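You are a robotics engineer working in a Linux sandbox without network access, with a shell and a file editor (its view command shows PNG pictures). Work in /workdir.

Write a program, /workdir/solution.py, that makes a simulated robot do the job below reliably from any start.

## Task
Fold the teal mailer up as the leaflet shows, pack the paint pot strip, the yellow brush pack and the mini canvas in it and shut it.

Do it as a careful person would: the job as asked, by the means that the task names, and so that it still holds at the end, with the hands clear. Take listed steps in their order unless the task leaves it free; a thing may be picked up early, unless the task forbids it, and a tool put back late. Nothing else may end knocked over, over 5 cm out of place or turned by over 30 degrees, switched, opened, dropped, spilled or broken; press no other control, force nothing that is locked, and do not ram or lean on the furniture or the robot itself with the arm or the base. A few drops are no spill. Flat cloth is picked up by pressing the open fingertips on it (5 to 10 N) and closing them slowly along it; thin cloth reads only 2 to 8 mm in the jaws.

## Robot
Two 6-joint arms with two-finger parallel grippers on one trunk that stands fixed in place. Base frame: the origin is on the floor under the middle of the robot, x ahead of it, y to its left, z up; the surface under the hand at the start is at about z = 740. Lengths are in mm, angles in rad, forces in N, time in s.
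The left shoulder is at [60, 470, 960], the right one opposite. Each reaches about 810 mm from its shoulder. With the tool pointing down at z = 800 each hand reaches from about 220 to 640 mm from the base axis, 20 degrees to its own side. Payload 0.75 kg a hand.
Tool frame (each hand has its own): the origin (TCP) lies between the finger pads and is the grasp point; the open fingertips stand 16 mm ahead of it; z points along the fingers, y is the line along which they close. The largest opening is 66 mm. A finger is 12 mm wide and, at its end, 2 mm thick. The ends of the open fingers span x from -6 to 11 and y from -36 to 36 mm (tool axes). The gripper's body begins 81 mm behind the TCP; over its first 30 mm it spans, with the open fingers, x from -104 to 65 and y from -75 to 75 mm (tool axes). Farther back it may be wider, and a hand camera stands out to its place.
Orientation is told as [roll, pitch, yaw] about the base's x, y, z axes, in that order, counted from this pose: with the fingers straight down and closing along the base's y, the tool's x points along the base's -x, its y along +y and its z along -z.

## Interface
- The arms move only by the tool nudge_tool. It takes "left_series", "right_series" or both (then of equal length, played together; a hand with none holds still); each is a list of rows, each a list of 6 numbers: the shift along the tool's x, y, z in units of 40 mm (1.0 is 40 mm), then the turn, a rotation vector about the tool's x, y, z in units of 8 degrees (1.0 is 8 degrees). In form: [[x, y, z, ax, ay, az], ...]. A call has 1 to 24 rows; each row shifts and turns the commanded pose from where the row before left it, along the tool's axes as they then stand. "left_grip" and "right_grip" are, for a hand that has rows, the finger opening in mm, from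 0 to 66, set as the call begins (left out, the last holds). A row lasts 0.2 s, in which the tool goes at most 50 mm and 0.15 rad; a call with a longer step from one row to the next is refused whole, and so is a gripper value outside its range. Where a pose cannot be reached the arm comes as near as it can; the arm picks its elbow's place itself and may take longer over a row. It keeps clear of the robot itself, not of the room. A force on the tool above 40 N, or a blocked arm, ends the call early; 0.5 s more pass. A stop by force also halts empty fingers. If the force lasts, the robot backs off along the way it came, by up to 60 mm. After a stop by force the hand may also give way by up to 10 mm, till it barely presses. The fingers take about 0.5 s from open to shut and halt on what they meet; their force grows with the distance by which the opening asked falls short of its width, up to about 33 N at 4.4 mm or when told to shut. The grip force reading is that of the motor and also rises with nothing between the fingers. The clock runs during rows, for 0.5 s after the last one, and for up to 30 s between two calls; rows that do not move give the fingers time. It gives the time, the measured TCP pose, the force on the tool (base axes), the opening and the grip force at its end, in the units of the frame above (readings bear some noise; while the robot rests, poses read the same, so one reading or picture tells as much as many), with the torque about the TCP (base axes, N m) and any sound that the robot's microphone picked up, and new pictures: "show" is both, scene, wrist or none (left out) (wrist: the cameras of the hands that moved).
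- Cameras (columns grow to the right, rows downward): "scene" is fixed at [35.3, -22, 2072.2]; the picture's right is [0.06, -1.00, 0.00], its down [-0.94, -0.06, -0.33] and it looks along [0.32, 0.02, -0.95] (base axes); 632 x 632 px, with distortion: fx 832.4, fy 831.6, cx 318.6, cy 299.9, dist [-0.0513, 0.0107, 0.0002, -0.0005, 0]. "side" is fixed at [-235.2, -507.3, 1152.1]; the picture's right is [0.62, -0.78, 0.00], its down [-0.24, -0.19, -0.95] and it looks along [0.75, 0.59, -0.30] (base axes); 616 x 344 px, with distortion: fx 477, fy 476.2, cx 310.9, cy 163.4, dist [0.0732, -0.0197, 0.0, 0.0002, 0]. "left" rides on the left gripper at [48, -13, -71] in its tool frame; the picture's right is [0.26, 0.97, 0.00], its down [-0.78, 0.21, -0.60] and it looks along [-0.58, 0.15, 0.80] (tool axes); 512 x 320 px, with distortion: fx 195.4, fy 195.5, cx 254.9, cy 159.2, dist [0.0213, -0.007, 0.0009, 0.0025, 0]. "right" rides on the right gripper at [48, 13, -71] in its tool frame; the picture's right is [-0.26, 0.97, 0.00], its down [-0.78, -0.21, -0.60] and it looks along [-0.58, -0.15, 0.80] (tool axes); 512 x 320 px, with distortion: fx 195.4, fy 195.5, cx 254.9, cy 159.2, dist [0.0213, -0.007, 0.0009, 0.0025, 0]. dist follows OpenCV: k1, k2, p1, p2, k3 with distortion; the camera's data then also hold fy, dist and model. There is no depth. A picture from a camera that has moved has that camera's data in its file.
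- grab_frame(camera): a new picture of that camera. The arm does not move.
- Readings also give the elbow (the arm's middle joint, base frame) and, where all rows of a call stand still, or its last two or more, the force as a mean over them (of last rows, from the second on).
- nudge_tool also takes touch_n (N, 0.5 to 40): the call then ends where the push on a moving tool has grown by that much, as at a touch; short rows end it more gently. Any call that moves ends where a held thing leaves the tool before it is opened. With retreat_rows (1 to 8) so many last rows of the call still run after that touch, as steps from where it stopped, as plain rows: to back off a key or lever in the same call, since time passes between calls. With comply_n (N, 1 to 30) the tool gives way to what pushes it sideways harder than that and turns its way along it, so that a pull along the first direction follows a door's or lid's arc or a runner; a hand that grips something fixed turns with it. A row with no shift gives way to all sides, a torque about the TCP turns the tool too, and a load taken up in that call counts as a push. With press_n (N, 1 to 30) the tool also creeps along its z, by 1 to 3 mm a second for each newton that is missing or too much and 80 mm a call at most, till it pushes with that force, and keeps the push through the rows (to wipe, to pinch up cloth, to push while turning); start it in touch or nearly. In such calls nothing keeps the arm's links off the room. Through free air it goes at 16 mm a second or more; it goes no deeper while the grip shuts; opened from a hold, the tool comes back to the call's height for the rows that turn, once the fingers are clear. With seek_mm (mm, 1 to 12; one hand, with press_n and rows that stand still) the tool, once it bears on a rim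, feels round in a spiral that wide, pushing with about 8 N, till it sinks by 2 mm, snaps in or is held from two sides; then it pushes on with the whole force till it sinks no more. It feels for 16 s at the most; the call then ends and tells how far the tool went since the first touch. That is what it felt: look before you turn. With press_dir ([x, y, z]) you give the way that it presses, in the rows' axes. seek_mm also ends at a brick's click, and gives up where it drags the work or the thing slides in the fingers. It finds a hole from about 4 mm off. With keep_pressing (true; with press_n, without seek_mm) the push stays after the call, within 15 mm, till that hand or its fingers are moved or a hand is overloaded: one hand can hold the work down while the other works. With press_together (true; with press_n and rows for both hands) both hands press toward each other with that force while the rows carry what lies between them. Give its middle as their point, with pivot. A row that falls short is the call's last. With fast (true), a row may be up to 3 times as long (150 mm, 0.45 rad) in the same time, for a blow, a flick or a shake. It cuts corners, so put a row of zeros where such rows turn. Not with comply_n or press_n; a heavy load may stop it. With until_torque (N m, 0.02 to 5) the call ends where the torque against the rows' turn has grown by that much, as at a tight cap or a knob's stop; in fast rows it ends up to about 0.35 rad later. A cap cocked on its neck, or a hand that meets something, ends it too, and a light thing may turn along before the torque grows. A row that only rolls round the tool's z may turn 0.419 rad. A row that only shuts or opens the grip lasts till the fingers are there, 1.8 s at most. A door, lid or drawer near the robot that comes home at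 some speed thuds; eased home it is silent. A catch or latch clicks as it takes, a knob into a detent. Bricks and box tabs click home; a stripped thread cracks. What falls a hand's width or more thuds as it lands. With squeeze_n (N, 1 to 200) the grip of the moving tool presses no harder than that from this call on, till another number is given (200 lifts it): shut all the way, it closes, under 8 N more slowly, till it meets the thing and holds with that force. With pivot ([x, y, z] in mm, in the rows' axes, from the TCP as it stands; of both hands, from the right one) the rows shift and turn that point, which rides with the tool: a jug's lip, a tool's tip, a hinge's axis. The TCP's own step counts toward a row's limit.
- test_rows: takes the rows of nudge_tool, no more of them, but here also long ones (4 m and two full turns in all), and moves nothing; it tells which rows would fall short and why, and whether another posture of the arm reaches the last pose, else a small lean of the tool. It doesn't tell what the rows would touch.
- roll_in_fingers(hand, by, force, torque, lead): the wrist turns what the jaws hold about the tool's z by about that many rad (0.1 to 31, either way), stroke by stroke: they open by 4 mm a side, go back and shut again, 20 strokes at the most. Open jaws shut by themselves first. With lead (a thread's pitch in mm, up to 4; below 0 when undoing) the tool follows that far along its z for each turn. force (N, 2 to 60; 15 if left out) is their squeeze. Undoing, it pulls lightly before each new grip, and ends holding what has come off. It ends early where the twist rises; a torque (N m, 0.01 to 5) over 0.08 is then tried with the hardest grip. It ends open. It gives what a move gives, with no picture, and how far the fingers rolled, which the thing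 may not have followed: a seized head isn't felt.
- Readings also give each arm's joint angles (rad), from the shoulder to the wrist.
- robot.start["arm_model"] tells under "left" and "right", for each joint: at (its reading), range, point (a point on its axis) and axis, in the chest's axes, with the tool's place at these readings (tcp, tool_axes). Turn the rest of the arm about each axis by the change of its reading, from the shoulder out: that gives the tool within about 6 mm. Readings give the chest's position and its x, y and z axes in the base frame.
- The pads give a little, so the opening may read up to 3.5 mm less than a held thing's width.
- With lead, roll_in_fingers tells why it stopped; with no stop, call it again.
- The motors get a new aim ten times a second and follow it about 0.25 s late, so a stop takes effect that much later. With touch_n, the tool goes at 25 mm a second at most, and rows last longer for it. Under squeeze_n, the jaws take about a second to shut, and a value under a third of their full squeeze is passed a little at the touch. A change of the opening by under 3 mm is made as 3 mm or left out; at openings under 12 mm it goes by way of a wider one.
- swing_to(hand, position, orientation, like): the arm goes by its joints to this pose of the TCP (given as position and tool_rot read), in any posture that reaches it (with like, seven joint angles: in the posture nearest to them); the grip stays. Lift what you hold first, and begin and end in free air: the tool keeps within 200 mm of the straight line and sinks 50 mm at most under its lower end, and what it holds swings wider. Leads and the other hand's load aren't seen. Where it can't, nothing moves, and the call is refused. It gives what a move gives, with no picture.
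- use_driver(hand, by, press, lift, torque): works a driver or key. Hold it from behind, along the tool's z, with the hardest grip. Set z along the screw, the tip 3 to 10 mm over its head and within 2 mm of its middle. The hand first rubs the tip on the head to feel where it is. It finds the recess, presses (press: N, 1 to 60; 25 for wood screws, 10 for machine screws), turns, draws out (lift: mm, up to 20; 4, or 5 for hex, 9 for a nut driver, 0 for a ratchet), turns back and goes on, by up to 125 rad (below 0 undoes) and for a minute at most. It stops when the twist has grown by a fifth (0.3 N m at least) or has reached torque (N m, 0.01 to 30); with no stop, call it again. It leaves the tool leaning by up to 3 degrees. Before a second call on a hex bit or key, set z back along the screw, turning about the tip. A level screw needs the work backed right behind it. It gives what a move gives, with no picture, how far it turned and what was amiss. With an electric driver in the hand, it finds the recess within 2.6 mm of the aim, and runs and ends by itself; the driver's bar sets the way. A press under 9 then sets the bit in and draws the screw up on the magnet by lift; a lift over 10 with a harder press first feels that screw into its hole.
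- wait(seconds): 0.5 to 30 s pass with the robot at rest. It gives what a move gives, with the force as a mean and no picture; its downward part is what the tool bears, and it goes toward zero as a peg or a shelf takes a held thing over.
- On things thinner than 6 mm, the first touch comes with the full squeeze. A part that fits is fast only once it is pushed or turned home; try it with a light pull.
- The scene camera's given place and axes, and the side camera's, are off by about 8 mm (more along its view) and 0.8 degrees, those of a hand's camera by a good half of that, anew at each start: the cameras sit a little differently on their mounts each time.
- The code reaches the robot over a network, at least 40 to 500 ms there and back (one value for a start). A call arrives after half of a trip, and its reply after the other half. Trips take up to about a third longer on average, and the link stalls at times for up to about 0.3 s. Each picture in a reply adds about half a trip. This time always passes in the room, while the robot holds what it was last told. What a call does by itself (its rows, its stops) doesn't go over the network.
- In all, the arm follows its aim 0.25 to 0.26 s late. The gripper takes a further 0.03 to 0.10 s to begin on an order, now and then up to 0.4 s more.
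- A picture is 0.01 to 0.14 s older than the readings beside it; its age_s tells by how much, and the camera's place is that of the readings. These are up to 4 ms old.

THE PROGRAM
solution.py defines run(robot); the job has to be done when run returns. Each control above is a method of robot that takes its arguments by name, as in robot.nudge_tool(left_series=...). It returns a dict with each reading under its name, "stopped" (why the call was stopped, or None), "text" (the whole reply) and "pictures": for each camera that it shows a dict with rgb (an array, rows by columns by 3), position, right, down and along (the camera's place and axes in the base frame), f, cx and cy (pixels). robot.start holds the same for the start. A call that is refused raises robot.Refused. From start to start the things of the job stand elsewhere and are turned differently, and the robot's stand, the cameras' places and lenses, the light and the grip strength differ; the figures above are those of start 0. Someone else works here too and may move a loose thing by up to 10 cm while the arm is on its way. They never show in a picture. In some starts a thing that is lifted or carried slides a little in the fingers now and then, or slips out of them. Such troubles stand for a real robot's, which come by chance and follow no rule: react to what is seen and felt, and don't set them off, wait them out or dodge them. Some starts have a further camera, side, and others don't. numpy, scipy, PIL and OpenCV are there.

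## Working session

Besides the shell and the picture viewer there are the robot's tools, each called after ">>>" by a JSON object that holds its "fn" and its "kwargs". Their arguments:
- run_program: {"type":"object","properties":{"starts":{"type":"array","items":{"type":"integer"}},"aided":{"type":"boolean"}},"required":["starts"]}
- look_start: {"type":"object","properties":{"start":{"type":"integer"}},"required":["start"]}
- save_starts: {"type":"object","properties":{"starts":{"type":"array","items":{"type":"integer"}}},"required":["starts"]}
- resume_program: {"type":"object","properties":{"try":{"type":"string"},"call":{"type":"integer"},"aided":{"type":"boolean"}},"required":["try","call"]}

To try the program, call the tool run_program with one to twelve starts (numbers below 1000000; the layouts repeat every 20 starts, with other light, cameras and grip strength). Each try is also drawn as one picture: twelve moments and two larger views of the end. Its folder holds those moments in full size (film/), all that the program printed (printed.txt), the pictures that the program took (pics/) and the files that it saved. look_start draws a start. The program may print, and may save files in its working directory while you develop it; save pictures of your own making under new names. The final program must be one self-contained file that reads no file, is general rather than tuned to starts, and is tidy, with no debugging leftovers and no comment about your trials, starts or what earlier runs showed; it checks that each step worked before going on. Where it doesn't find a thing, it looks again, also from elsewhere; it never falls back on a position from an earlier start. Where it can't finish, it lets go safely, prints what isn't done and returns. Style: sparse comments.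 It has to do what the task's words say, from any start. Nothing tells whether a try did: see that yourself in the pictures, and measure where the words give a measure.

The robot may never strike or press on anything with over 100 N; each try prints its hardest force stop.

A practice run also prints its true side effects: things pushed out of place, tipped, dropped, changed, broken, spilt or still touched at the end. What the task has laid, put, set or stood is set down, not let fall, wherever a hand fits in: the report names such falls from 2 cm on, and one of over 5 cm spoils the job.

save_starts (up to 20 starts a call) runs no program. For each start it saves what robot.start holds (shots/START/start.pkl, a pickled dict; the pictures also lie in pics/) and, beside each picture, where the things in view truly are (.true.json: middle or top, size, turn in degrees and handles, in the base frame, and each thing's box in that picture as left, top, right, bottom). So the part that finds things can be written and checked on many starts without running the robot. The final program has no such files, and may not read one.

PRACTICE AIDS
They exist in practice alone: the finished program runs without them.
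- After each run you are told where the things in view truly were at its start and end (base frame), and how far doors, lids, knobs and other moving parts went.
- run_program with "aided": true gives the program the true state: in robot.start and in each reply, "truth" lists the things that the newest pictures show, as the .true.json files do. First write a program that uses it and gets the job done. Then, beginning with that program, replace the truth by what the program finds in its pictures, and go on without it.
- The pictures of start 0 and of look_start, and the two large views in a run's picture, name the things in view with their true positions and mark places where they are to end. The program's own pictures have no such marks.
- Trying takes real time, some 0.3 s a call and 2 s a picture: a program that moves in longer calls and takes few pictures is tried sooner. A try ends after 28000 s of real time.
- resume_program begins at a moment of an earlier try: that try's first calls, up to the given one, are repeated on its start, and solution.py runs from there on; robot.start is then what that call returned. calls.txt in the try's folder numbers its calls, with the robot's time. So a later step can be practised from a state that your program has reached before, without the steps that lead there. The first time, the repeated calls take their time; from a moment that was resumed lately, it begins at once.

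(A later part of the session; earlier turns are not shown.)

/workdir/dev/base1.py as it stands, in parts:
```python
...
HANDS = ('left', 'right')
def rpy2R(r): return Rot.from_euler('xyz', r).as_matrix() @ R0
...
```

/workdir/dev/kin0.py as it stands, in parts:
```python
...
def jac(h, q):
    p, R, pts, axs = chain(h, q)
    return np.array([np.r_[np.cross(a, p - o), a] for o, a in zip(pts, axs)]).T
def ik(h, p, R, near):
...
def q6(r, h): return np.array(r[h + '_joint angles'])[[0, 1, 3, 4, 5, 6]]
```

View /workdir/start0/pics/000_scene.png

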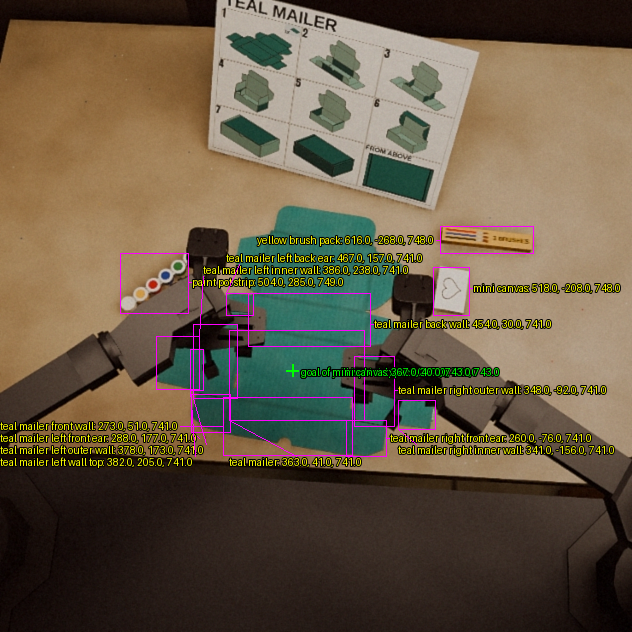

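View /workdir/start0/pics/000_side.png

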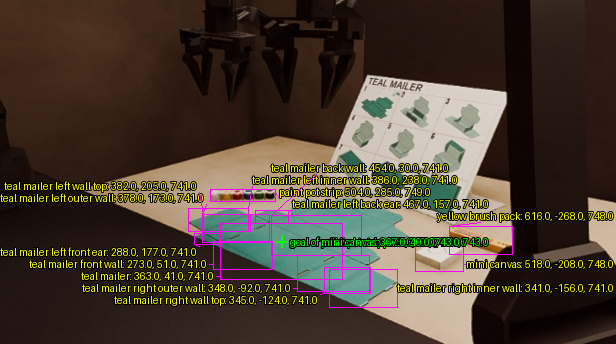

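```bash
cd /workdir; cat /tmp/fr.py; echo ------; cat /tmp/err3.py; echo ------; cat dev/e5.py; cat dev/mont.py; ls pics tmp | head -50
```

```text
exec(open('/workdir/dev/base1.py').read()); exec(open('/workdir/dev/kin0.py').read())
np.set_printoptions(precision=2)
def grav(h,q):
    p,R,pts,axs=chain(h,q)
    ms=[(0.8,(pts[1]+pts[2])/2,2),(0.55,(pts[2]+pts[3])/2,3),(0.75,p-R[:,2]*115,6)]
    return np.array([sum(np.cross(c-pts[j],V(0,0,-9.81*m))@axs[j] for m,c,n in ms if j<n)/1000 for j in range(6)])
for st in (16,7,13,5):
    L=pickle.load(open(f'/workdir/runs/006_start{st}/log.pkl','rb'))
    for h in HANDS:
        E=[];D=[];G=[];T=[];prev=None
        for r in L:
            q=q6(r,h); pm=np.array(r[h+'_position']); Rm=rpy2R(r[h+'_tool_rot']); qm=ik(h,pm,Rm,q); qc=ik(h,*r['cmd'][h],q)
            if prev is not None and r['tag']=='small' and np.abs(qc-prev).max()>0.01:
                E.append(np.degrees(qc-qm));D.append(np.sign(qc-prev));G.append(grav(h,qm))
                J=jac(h,qm);J[:3]/=1000
                T.append(J.T@np.r_[r.get(h+'_mean force',r[h+'_contact_force']),r[h+'_moment']])
            prev=qc
        E,D,G,T=map(np.array,(E,D,G,T))
        o=[]
        for j in range(6):
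            A=np.c_[D[:,j],np.ones(len(D))]
            if j in(1,2): A=np.c_[A,D[:,j]*(np.abs(G[:,j])-np.abs(G[:,j]).mean()),G[:,j]-G[:,j].mean()]
            c=np.linalg.lstsq(A,E[:,j],rcond=None)[0]
            o.append('%s~%.2f'%(c,np.std(E[:,j]-A@c)))
        print(st,h[0],*o,'| tau',np.mean(T*D,0), 'G',G.mean(0))
------
for f in ('base1','kin0','vis0'): exec(open(f'/workdir/dev/{f}.py').read())
np.set_printoptions(precision=2)
exec('def grav'+open('/tmp/fr.py').read().split('def grav')[1].split('for st in')[0])
out=pickle.load(open('/workdir/tmp/pnp.pkl','rb'))
# linearised about a first fit
def tw(p,a,o): return np.r_[np.cross(a,p-o),a*100]
def feats(o,dq):
    h=o['h'];q=o['q']+dq;p,R,pts,axs=chain(h,q);G=grav(h,q);tip=p+R@V(2.5,0,16);D=np.radians(1)
    cam=p+R@V(48,0,-71)
    F={}
    F['q']=([tw(tip,axs[j],pts[j])*D for j in range(6)],3)
    F['camt']=([np.r_[R[:,i],0,0,0] for i in range(3)],8)
    F['camr']=([tw(tip,R[:,i],cam)*D for i in range(3)],.7)
    F['Bt']=([np.r_[np.eye(3)[i],0,0,0] for i in range(3)],8)
    F['Br']=([tw(tip,np.eye(3)[i],pts[0])*D for i in range(2)],.5)
    F['g']=([tw(tip,axs[j],pts[j])*D*G[j] for j in (1,2,3,4)],.3)
    F['len']=([np.r_[(pts[j+1]-pts[j])/300,0,0,0] for j in (1,2)],5)
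    F['gain']=([tw(tip,axs[j],pts[j])*D*(q[j]-[.7,.5,1.6,.5,.9,0][j]) for j in range(6)],1)
    F['b']=([tw(tip,axs[j],pts[j])*D*np.sign(o['dq'][j]) for j in range(6)],.2)
    F['sg']=([tw(tip,axs[j],pts[j])*D*np.tanh(G[j]/.05) for j in (3,4)],.5)
    F['ax']=([tw(tip,np.cross(axs[j],axs[j+1]),pts[j+1])*D for j in (0,2,3,4)],.5)
    return F,p,R
sets=['q camt camr','q camt camr Bt','q camt camr Bt Br','q camt camr Bt g','q camt camr Bt len','q camt camr Bt gain','q camt camr Bt b','q camt camr Bt sg','q camt camr Bt ax','q camt camr Bt Br g len gain ax']
tab={s:[] for s in sets}
for st in (16,7,13,5):
  for h in HANDS:
    O=[o for o in out if o['st']==st and o['h']==h and o['n']>120]
    dq=np.zeros(6)
    for it in range(3):
        Y=[];FF=[]
        for o in O:
            F,p,R=feats(o,dq);FF.append(F)
            cl=o['R'].T@(o['c0']-o['p']); Rl=o['R'].T@o['R0']
            Rt=o['Rc']@Rl.T; pt=o['c']-Rt@cl
            Y.append(np.r_[pt+Rt@V(2.5,0,16)-p-R@V(2.5,0,16),rv(Rt@R.T)*100])
        Y=np.array(Y)
        for s in (sets if it==2 else sets[1:2]):
            A=np.array([np.array([c*F[k][1] for k in s.split() for c in F[k][0]]).T for F in FF])
            def sol(A,Y):
                A=A.reshape(-1,A.shape[-1]);Y=Y.ravel();w=np.ones(len(Y))
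                for _ in range(4):
                    x=np.linalg.solve((A.T*w)@A+.25*np.eye(A.shape[1]),(A.T*w)@Y);w=1/(1+(Y-A@x)**2)
                return x
            x=sol(A,Y)
            if it<2: dq+=np.radians(x[:6]*3);continue
            grp=np.cumsum([o['tag']=='big' for o in O])
            R_=np.concatenate([Y[grp==k]-A[grp==k]@sol(A[grp!=k],Y[grp!=k]) for k in set(grp)])
            tab[s].append(np.median(np.linalg.norm(R_[:,:3],axis=1)))
            if s==sets[-1] or s==sets[1]:
                i=0;t=''
                for k in s.split(): n=len(F[k][0]); t+=' %s %s'%(k,x[i:i+n]*F[k][1]+(np.degrees(dq) if k=='q' else 0)); i+=n
                print(st,h[0],t)
for s in sets: print(np.array(tab[s]),round(np.mean(tab[s]),2),s)
------
def run(robot):
    g = Rig(robot); g.true_frame(); P = g.P; I = np.eye(3)
    rng = np.random.default_rng(int(abs(g.o[0] * 7 + g.o[1])))
    park = {'left': (V(380, 400, 1000), R0), 'right': (V(380, -400, 1000), R0)}
    g.go('park', left=park['left'], right=park['right'], show='scene', hold=2)
    for h in HANDS:
        s = SGN[h]; q = q6(g.last, h); k = 0
        while k < 22:
            R = Rx(-s * rng.uniform(-5, 50)) @ Ry(rng.uniform(-25, 25)) @ Rz(-s * rng.uniform(-40, 130))
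            p, R = P((rng.uniform(-70, 130), s * rng.uniform(-20, 200), rng.uniform(45, 140)), R)
            q1 = ik(h, p, R, q)
            if q1 is None or q1[2] < 0.6 or q1[4] < 0.3 or p[0] - 97 * R[0, 2] < 310 or p[0] > 470: continue
            k += 1
            g.go('big', **{h: (p, R)}, step=25, hold=2, show='wrist', quiet=True)
            q = q1
            d = rng.choice([-1, 1], 6) * np.radians(2.5); d[1] = -abs(d[1]) if p[2] < 830 else d[1]
            if fk(h, q + d)[0][2] > 785:
                g.go('small', **{h: fk(h, q + d)}, step=6, hold=2, quiet=True)
                g.go('small', **{h: (p, R)}, step=6, hold=2, show='wrist' if k % 3 == 0 else None, quiet=True)
        g.go('park', **{h: [(g.cmd[h][0] + V(0, 0, 60), g.cmd[h][1]), park[h]]}, hold=2)
    g.save()
import sys,cv2,numpy as np
# mont.py out cols scale files...
out,cols,sc=sys.argv[1],int(sys.argv[2]),float(sys.argv[3])
ims=[]
for f in sys.argv[4:]:
    crop=None
    if ':' in f: f,crop=f.split(':'); crop=[int(x) for x in crop.split(',')]
    im=cv2.imread(f)
    if im is None: continue
    if crop: im=im[crop[1]:crop[3],crop[0]:crop[2]]
    im=cv2.resize(im,None,fx=sc,fy=sc,interpolation=cv2.INTER_CUBIC if sc>1 else cv2.INTER_AREA)
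    im=(255*(im/255.)**0.75).astype(np.uint8)
    cv2.putText(im,f.split('/')[-1][:-4],(3,14),0,0.5,(0,255,255),1)
    ims.append(im)
rows=[]
for i in range(0,len(ims),cols):
    r=ims[i:i+cols];H=max(a.shape[0] for a in r)
    rows.append(np.hstack([np.pad(a,((0,H-a.shape[0]),(0,2),(0,0))) for a in r]))
W=max(r.shape[1] for r in rows)
cv2.imwrite(out,np.vstack([np.pad(r,((0,2),(0,W-r.shape[1]),(0,0))) for r in rows]))
pics:

tmp:
all1.png
all2.png
avg.npy
fing.pkl
leaf.png
m.png
m2.png
o.png
ortho.py
pnp.pkl
tab.py
tab2.py
```

```bash
cd /workdir; python3 -c "
import pickle,json
d=pickle.load(open('shots/3/start.pkl','rb'))
for k,v in d.items():
    if k=='pictures': print(k,{c:list(p.keys()) for c,p in v.items()})
    else: print(k,str(v)[:300])
import glob
for f in glob.glob('shots/3/pics/*scene*true.json'):
    for t in json.load(open(f)): print(t)
"; ls shots/3/pics
```

```text
stopped None
text t: 0.0
left_position: [327.3, 133.9, 1027.2]
left_tool_rot: [0.018, 0.014, -0.002]
left_contact_force: [-0.4, 0.2, -0.1]
left_moment: [-0.02, -0.01, 0.01]
left_width: 66.0
left_grasp_force: 0.1
left_joint angles: [0.899, 0.258, 0.0, 1.34, 0.0, 1.567, 0.895]
left_elbow: [142.9, 365.0, 1234.9]
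right_p
t 0.0
left_position [327.3, 133.9, 1027.2]
left_tool_rot [0.018, 0.014, -0.002]
left_contact_force [-0.4, 0.2, -0.1]
left_moment [-0.02, -0.01, 0.01]
left_width 66.0
left_grasp_force 0.1
left_joint angles [0.899, 0.258, 0.0, 1.34, 0.0, 1.567, 0.895]
left_elbow [142.9, 365.0, 1234.9]
right_position [377.3, -252.2, 994.0]
right_tool_rot [-0.012, 0.018, 0.005]
right_contact_force [0.1, -0.4, -0.3]
right_moment [-0.01, 0.01, 0.0]
right_width 66.0
right_grasp_force 0.1
right_joint angles [0.6, 0.119, 0.0, 1.644, 0.0, 1.4, 0.595]
right_elbow [138.0, -417.0, 1250.9]
chest position [0.1, 0.0, 960.1]
chest axes [[1.0, 0.0, 0.0], [0.0, 1.0, 0.0], [0.0, 0.0, 1.0]]
pictures {'scene': ['position', 'right', 'down', 'along', 'f', 'cx', 'cy', 'fy', 'dist', 'model', 'age_s', 'rgb'], 'right': ['position', 'right', 'down', 'along', 'f', 'cx', 'cy', 'fy', 'dist', 'model', 'age_s', 'rgb'], 'left': ['position', 'right', 'down', 'along', 'f', 'cx', 'cy', 'fy', 'dist', 'model', 'age_s', 'rgb'], 'side': ['position', 'right', 'down', 'along', 'f', 'cx', 'cy', 'fy', 'dist', 'model', 'age_s', 'rgb']}
arm_model {'left': {'at': [0.89902, 0.25744, 0.0, 1.34006, 0.00035, 1.56713, 0.89588], 'range': [[-3.05433, 3.05433], [-1.81514, 1.22173], [0.0, 0.0], [0.03491, 3.10669], [-3.05433, 3.05433], [-1.8326, 2.19911], [-3.05433, 3.05433]], 'point': [[60.0, 470.0, -48.0], [60.0, 470.0, 0.0], [60.0, 470.0, 0.0], [143
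time_s
things
000_left.json
000_left.png
000_left.true.json
000_right.json
000_right.png
000_right.true.json
000_scene.json
000_scene.png
000_scene.true.json
000_side.json
000_side.png
000_side.true.json
```

```bash
cd /workdir; python3 -c "
import json
for t in json.load(open('shots/3/pics/000_scene.true.json'))['things']: print(t)
"; cat tmp/ortho.py; cat /tmp/env.py
```

```text
{'name': 'teal mailer', 'centre': [266.0, 21.0, 741.0], 'size': [206.0, 123.0, 3.0], 'yaw': -76.0, 'tilt': 0, 'foot_top_z': [740.0, 743.0], 'box': [295, 295, 409, 420]}
{'name': 'paint pot strip', 'centre': [469.0, 351.0, 749.0], 'size': [154.0, 24.0, 19.0], 'yaw': -97.0, 'tilt': 0, 'foot_top_z': [740.0, 759.0], 'box': [112, 368, 185, 423]}
{'name': 'teal mailer inside', 'top': [270.0, 22.0, 743.0], 'size': [162.0, 96.0], 'yaw': -76.0}
{'name': 'yellow brush pack', 'centre': [486.0, -291.0, 748.0], 'size': [155.0, 28.0, 16.0], 'yaw': 137.0, 'tilt': 0, 'foot_top_z': [740.0, 756.0], 'box': [382, 134, 398, 209]}
{'name': 'mini canvas', 'centre': [326.0, -336.0, 748.0], 'size': [76.0, 51.0, 16.0], 'yaw': -29.0, 'tilt': 0, 'foot_top_z': [740.0, 756.0], 'box': [444, 190, 481, 232]}
{'name': 'teal mailer right inner wall', 'centre': [313.0, -172.0, 741.0], 'handles': [[318.0, -192.0, 741.0]], 'moves': 'turns', 'axis': [-0.97, -0.24, 0.0], 'pivot': [306.0, -143.0, 741.0], 'now': 0.0, 'shut_open': [90.0, 0.0], 'box': [374, 245, 440, 300]}
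{'name': 'teal mailer right wall top', 'centre': [305.0, -140.0, 741.0], 'moves': 'turns', 'axis': [-0.97, -0.24, 0.0], 'pivot': [304.0, -137.0, 741.0], 'now': 0.0, 'shut_open': [90.0, 0.0], 'box': [373, 268, 426, 302]}
{'name': 'teal mailer left back ear', 'centre': [323.0, 166.0, 741.0], 'handles': [[314.0, 186.0, 741.0]], 'moves': 'turns', 'axis': [0.97, 0.24, 0.0], 'pivot': [331.0, 140.0, 741.0], 'now': 0.0, 'shut_open': [90.0, 0.0], 'box': [265, 377, 295, 406]}
{'name': 'teal mailer left outer wall', 'centre': [234.0, 150.0, 741.0], 'moves': 'turns', 'axis': [0.97, 0.24, 0.0], 'pivot': [241.0, 121.0, 741.0], 'now': 0.0, 'shut_open': [90.0, 0.0], 'box': [277, 384, 350, 443]}
{'name': 'teal mailer back wall', 'centre': [354.0, 43.0, 741.0], 'moves': 'turns', 'axis': [0.24, -0.97, 0.0], 'pivot': [325.0, 36.0, 741.0], 'now': -0.0, 'shut_open': [90.0, 0.0], 'box': [280, 279, 354, 382]}
{'name': 'teal mailer right outer wall', 'centre': [297.0, -108.0, 741.0], 'moves': 'turns', 'axis': [-0.97, -0.24, 0.0], 'pivot': [290.0, -79.0, 741.0], 'now': 0.0, 'shut_open': [90.0, 0.0], 'box': [355, 269, 426, 328]}
{'name': 'teal mailer left lid wing', 'centre': [415.0, 175.0, 741.0], 'handles': [[423.0, 197.0, 741.0]], 'moves': 'turns', 'axis': [0.97, 0.24, 0.0], 'pivot': [418.0, 153.0, 741.0], 'now': 0.0, 'shut_open': [90.0, 0.0], 'box': [216, 330, 234, 360]}
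{'name': 'teal mailer right back ear', 'centre': [383.0, -81.0, 741.0], 'handles': [[384.0, -104.0, 741.0]], 'moves': 'turns', 'axis': [-0.97, -0.24, 0.0], 'pivot': [379.0, -54.0, 741.0], 'now': 0.0, 'shut_open': [90.0, 0.0], 'box': [330, 261, 367, 295]}
{'name': 'teal mailer left wall top', 'centre': [226.0, 182.0, 741.0], 'moves': 'turns', 'axis': [0.97, 0.24, 0.0], 'pivot': [227.0, 179.0, 741.0], 'now': 0.0, 'shut_open': [90.0, 0.0], 'box': [277, 411, 325, 445]}
{'name': 'teal mailer left inner wall', 'centre': [219.0, 213.0, 741.0], 'handles': [[214.0, 234.0, 741.0]], 'moves': 'turns', 'axis': [0.97, 0.24, 0.0], 'pivot': [226.0, 185.0, 741.0], 'now': 0.0, 'shut_open': [90.0, 0.0], 'box': [260, 414, 323, 468]}
{'name': 'teal mailer lid', 'centre': [441.0, 64.0, 741.0], 'moves': 'turns', 'axis': [0.24, -0.97, 0.0], 'pivot': [383.0, 50.0, 741.0], 'now': -0.0, 'shut_open': [90.0, 0.0], 'box': [221, 250, 325, 337]}
import json,glob,pickle,numpy as np,cv2
def proj(cam,P):
    P=np.asarray(P,float)-cam['position']
    x=P@cam['right'];y=P@cam['down'];z=P@cam['along']
    x=x/z;y=y/z;k1,k2,p1,p2,k3=cam['dist'];r2=x*x+y*y
    g=1+k1*r2+k2*r2*r2+k3*r2**3
    return np.stack([cam['f']*(x*g+2*p1*x*y+p2*(r2+2*x*x))+cam['cx'],cam['fy']*(y*g+p1*(r2+2*y*y)+2*p2*x*y)+cam['cy']],-1)
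outs=[]
for s in [1,2,13,7]:
    T={}
    for f in glob.glob(f'shots/{s}/pics/*.true.json'):
        for t in json.load(open(f))['things']: T[t['name']]=t
    d=pickle.load(open(f'shots/{s}/start.pkl','rb'))
    m=T['teal mailer']; a=np.radians(m['yaw']+90); c=np.array(m['centre'][:2])
    u,v=np.meshgrid(np.arange(340,-160,-0.6),np.arange(270,-270,-0.6),indexing='ij')
    P=np.stack([c[0]+u*np.cos(a)-v*np.sin(a),c[1]+u*np.sin(a)+v*np.cos(a),0*u+742],-1)
    q=proj(d['pictures']['scene'],P).astype(np.float32)
    outs.append(cv2.remap(d['pictures']['scene']['rgb'][...,::-1],q[...,0],q[...,1],cv2.INTER_CUBIC))
o=np.vstack([np.hstack(outs[:2]),np.hstack(outs[2:])])
cv2.imwrite('tmp/o.png',np.clip(o*1.4,0,255).astype(np.uint8))
for f in ('base1','kin0','vis0'): exec(open(f'/workdir/dev/{f}.py').read())
import json,glob
outs=[];lines=[]
for s in range(20):
    d=pickle.load(open(f'/workdir/shots/{s}/start.pkl','rb'))
    o,M=true_pose(sum((json.load(open(f))['things'] for f in glob.glob(f'/workdir/shots/{s}/pics/*.true.json')),[]))
    cam=d['pictures']['scene']; x=fit_flat(cam,o,M)
    # keep the given tilt, shift to the true blank
    c=cam['position'].copy();Rc=camR(cam); c2=o+M@x[0];R2=M@x[1]
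    P=o+samples(HALF)[0]@M[:,:2].T+[0,0,2.7]; tg=project(cam,(P-c2)@R2)
    r=least_squares(lambda y:np.r_[(project(cam,(P-c-y[:3])@(ex(y[3:]/1000)@Rc))-tg).ravel()/3,y[:3]/8,y[3:]/10],np.zeros(6))
    c=c+r.x[:3];Rc=ex(r.x[3:]/1000)@Rc
    X,Y=np.meshgrid(np.arange(950,50,-2.5),np.arange(600,-600,-2.5),indexing='ij')
    a=project(cam,(np.stack([X,Y,0*X+740],-1)-c)@Rc).astype(np.float32)
    im=cv2.remap(cam['rgb'][...,::-1],a[...,0],a[...,1],cv2.INTER_LINEAR); im=(255*(im/255.)**.6).astype(np.uint8)
    for xx in range(100,950,100): cv2.line(im,(0,int((950-xx)/2.5)),(12,int((950-xx)/2.5)),(0,255,255)); cv2.line(im,(235,int((950-xx)/2.5)),(245,int((950-xx)/2.5)),(0,255,255))
    cv2.putText(im,'%d camx %.0f'%(s,c[0]),(15,15),0,.5,(0,255,255))
    outs.append(im)
cv2.imwrite('/workdir/tmp/m.png',np.vstack([np.hstack(outs[i:i+4]) for i in range(0,20,4)]))
```

View /workdir/tmp/leaf.png

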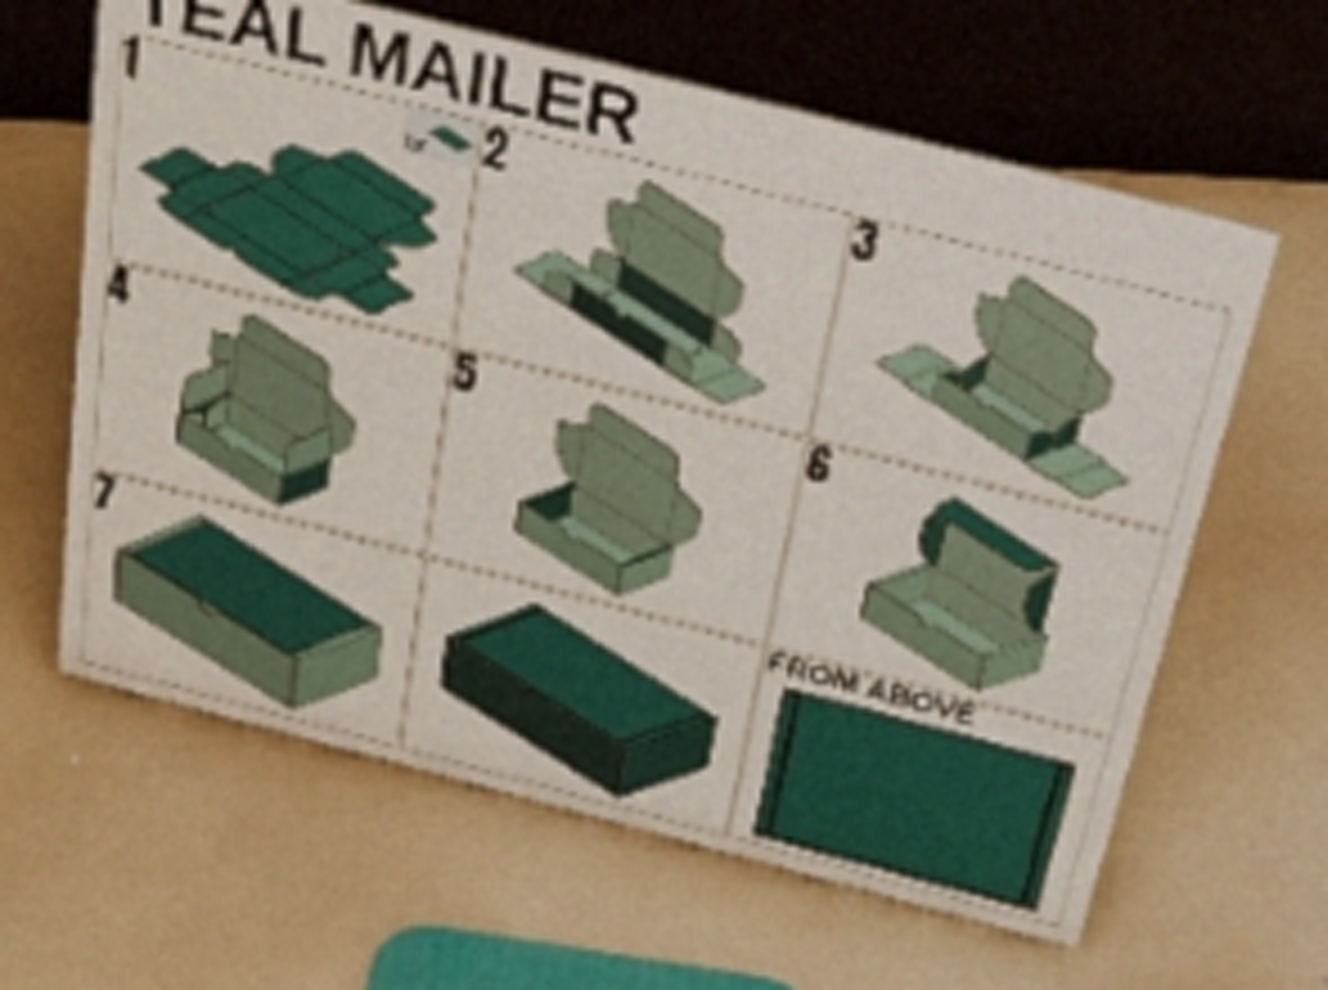

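View /workdir/tmp/all1.png

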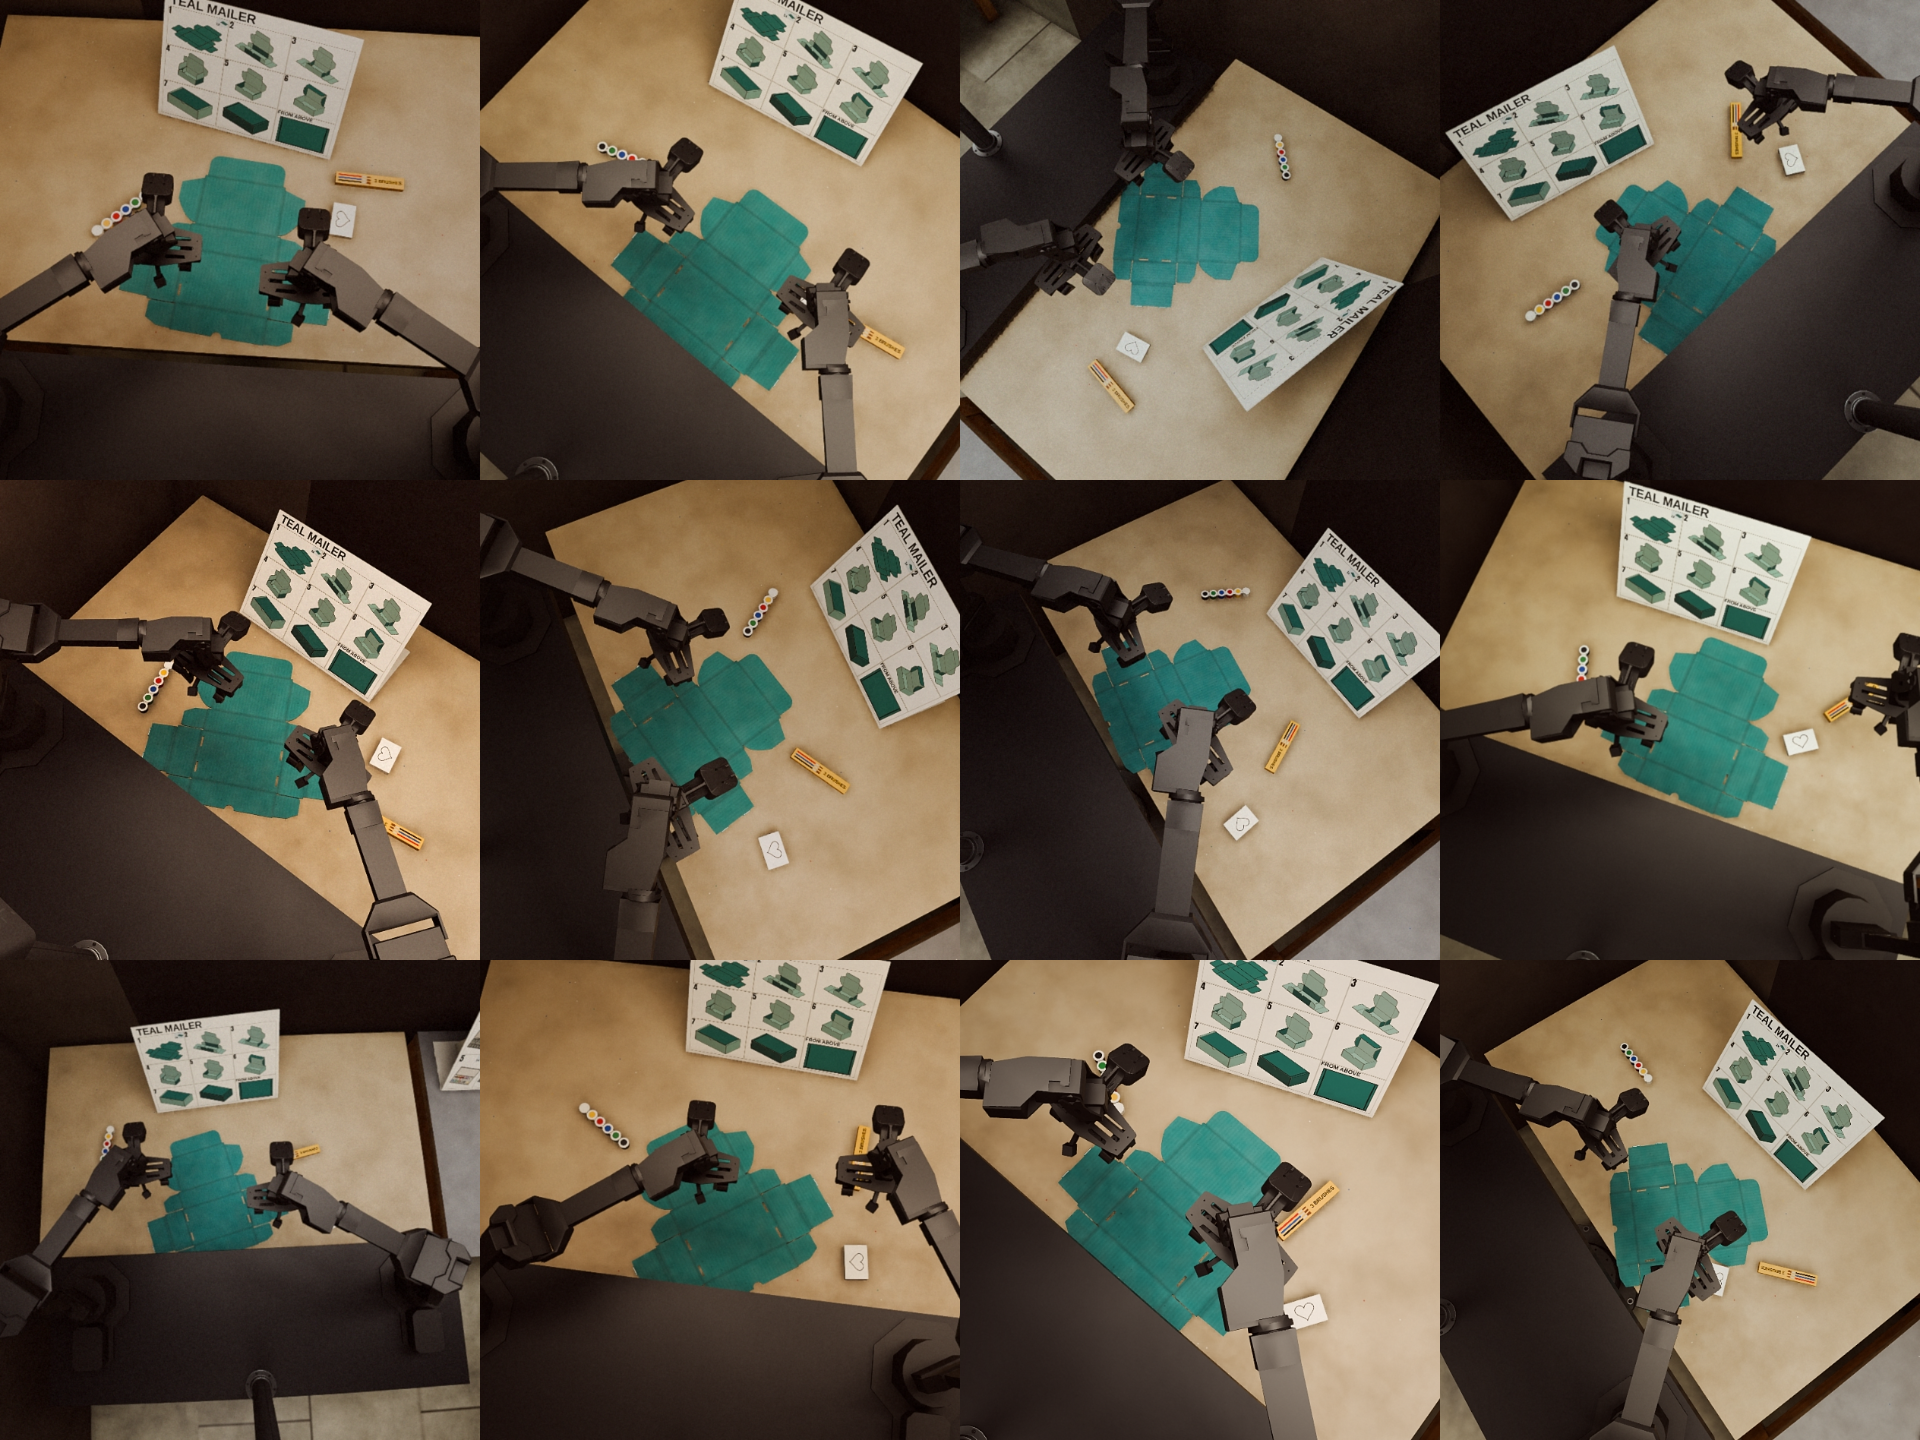

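```bash
cd /workdir; cat > /tmp/k.py <<'EOF'
exec(open('/tmp/fr.py').read().split('for st in')[0])
for st in (16,7,13,5):
    L=pickle.load(open(f'/workdir/runs/006_start{st}/log.pkl','rb'))
    for h in HANDS:
        dE=[];dT=[];prev=None
        for r in L:
            q=q6(r,h); pm=np.array(r[h+'_position']); Rm=rpy2R(r[h+'_tool_rot']); qm=ik(h,pm,Rm,q); qc=ik(h,*r['cmd'][h],q)
            J=jac(h,qm);J[:3]/=1000
            T=J.T@np.r_[r.get(h+'_mean force',r[h+'_contact_force']),r[h+'_moment']]; E=qc-qm
            if prev is not None and r['tag']=='small' and np.abs(qc-prev[0]).max()>0.01:
                dE.append(E-prev[1]);dT.append(T-prev[2])
            prev=qc,E,T
        dE,dT=np.array(dE),np.array(dT)
        k=(dE*dT).sum(0)/(dE*dE).sum(0)
        print(st,h,k,np.std(dT-k*dE,0)/np.std(dT,0))
print({k:v for k,v in L[3]['pictures'].items()} if 0 else '')
for r in L:
    if r.get('pictures') and 'left' in r['pictures']:
        print({k:v for k,v in r['pictures']['left'].items() if k!='rgb'}); print(repr(r['pictures']['left']['right'].tolist())); break
EOF
python3 /tmp/k.py; head -20 runs/006_start16/calls.txt | cut -c1-200
```

```text
16 left [ -13.75   -9.58 -133.23  -14.5    61.92   -6.55] [0.99 0.98 0.48 0.96 0.97 0.63]
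16 right [ -12.45  -38.41 -144.53   -5.08 -138.66   -6.62] [0.98 0.74 0.56 0.99 0.86 0.79]
7 left [ -28.01  -23.65 -141.07  -18.67  -37.35   -5.13] [0.96 0.87 0.54 0.88 0.99 0.77]
7 right [ -31.65  -38.63 -124.39  -10.07   -5.66   -4.67] [0.83 0.65 0.51 0.96 1.   0.85]
13 left [  -8.51  -23.26 -130.67   -6.69  -21.19   -6.58] [1.   0.9  0.52 0.99 1.   0.78]
13 right [ -22.56  -32.74 -116.58  -17.56   13.28   -6.01] [0.97 0.8  0.54 0.93 1.   0.71]
5 left [ -34.23  -36.89 -120.11   -4.65  -10.63   -5.58] [0.9  0.75 0.45 0.99 1.   0.82]
5 right [ -33.33  -32.39 -141.06  -10.7   -69.87   -5.4 ] [0.92 0.84 0.53 0.97 0.97 0.67]

{'position': array([299.1, 118. , 938.7]), 'right': array([0.75, 0.61, 0.26]), 'down': array([ 0.32, -0.68,  0.66]), 'along': array([ 0.58, -0.42, -0.7 ]), 'f': 195.4, 'cx': 254.9, 'cy': 159.2, 'fy': 195.5, 'dist': array([ 0.02, -0.01,  0.  ,  0.  ,  0.  ]), 'model': 'radial', 'age_s': 0.117}
[0.7504, 0.6087, 0.2574]
1 3.7 s nudge_tool
2 8.4 s nudge_tool
3 10.9 s nudge_tool
4 13.3 s nudge_tool
5 16.4 s nudge_tool
6 19.6 s nudge_tool
7 22.5 s nudge_tool
8 25.1 s nudge_tool
9 27.8 s nudge_tool
10 30.4 s nudge_tool
11 33.7 s nudge_tool
12 36.2 s nudge_tool
13 38.6 s nudge_tool
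14 40.9 s nudge_tool
15 43.6 s nudge_tool
16 46.2 s nudge_tool
17 49.0 s nudge_tool
18 51.3 s nudge_tool
19 53.5 s nudge_tool
20 55.8 s nudge_tool
```

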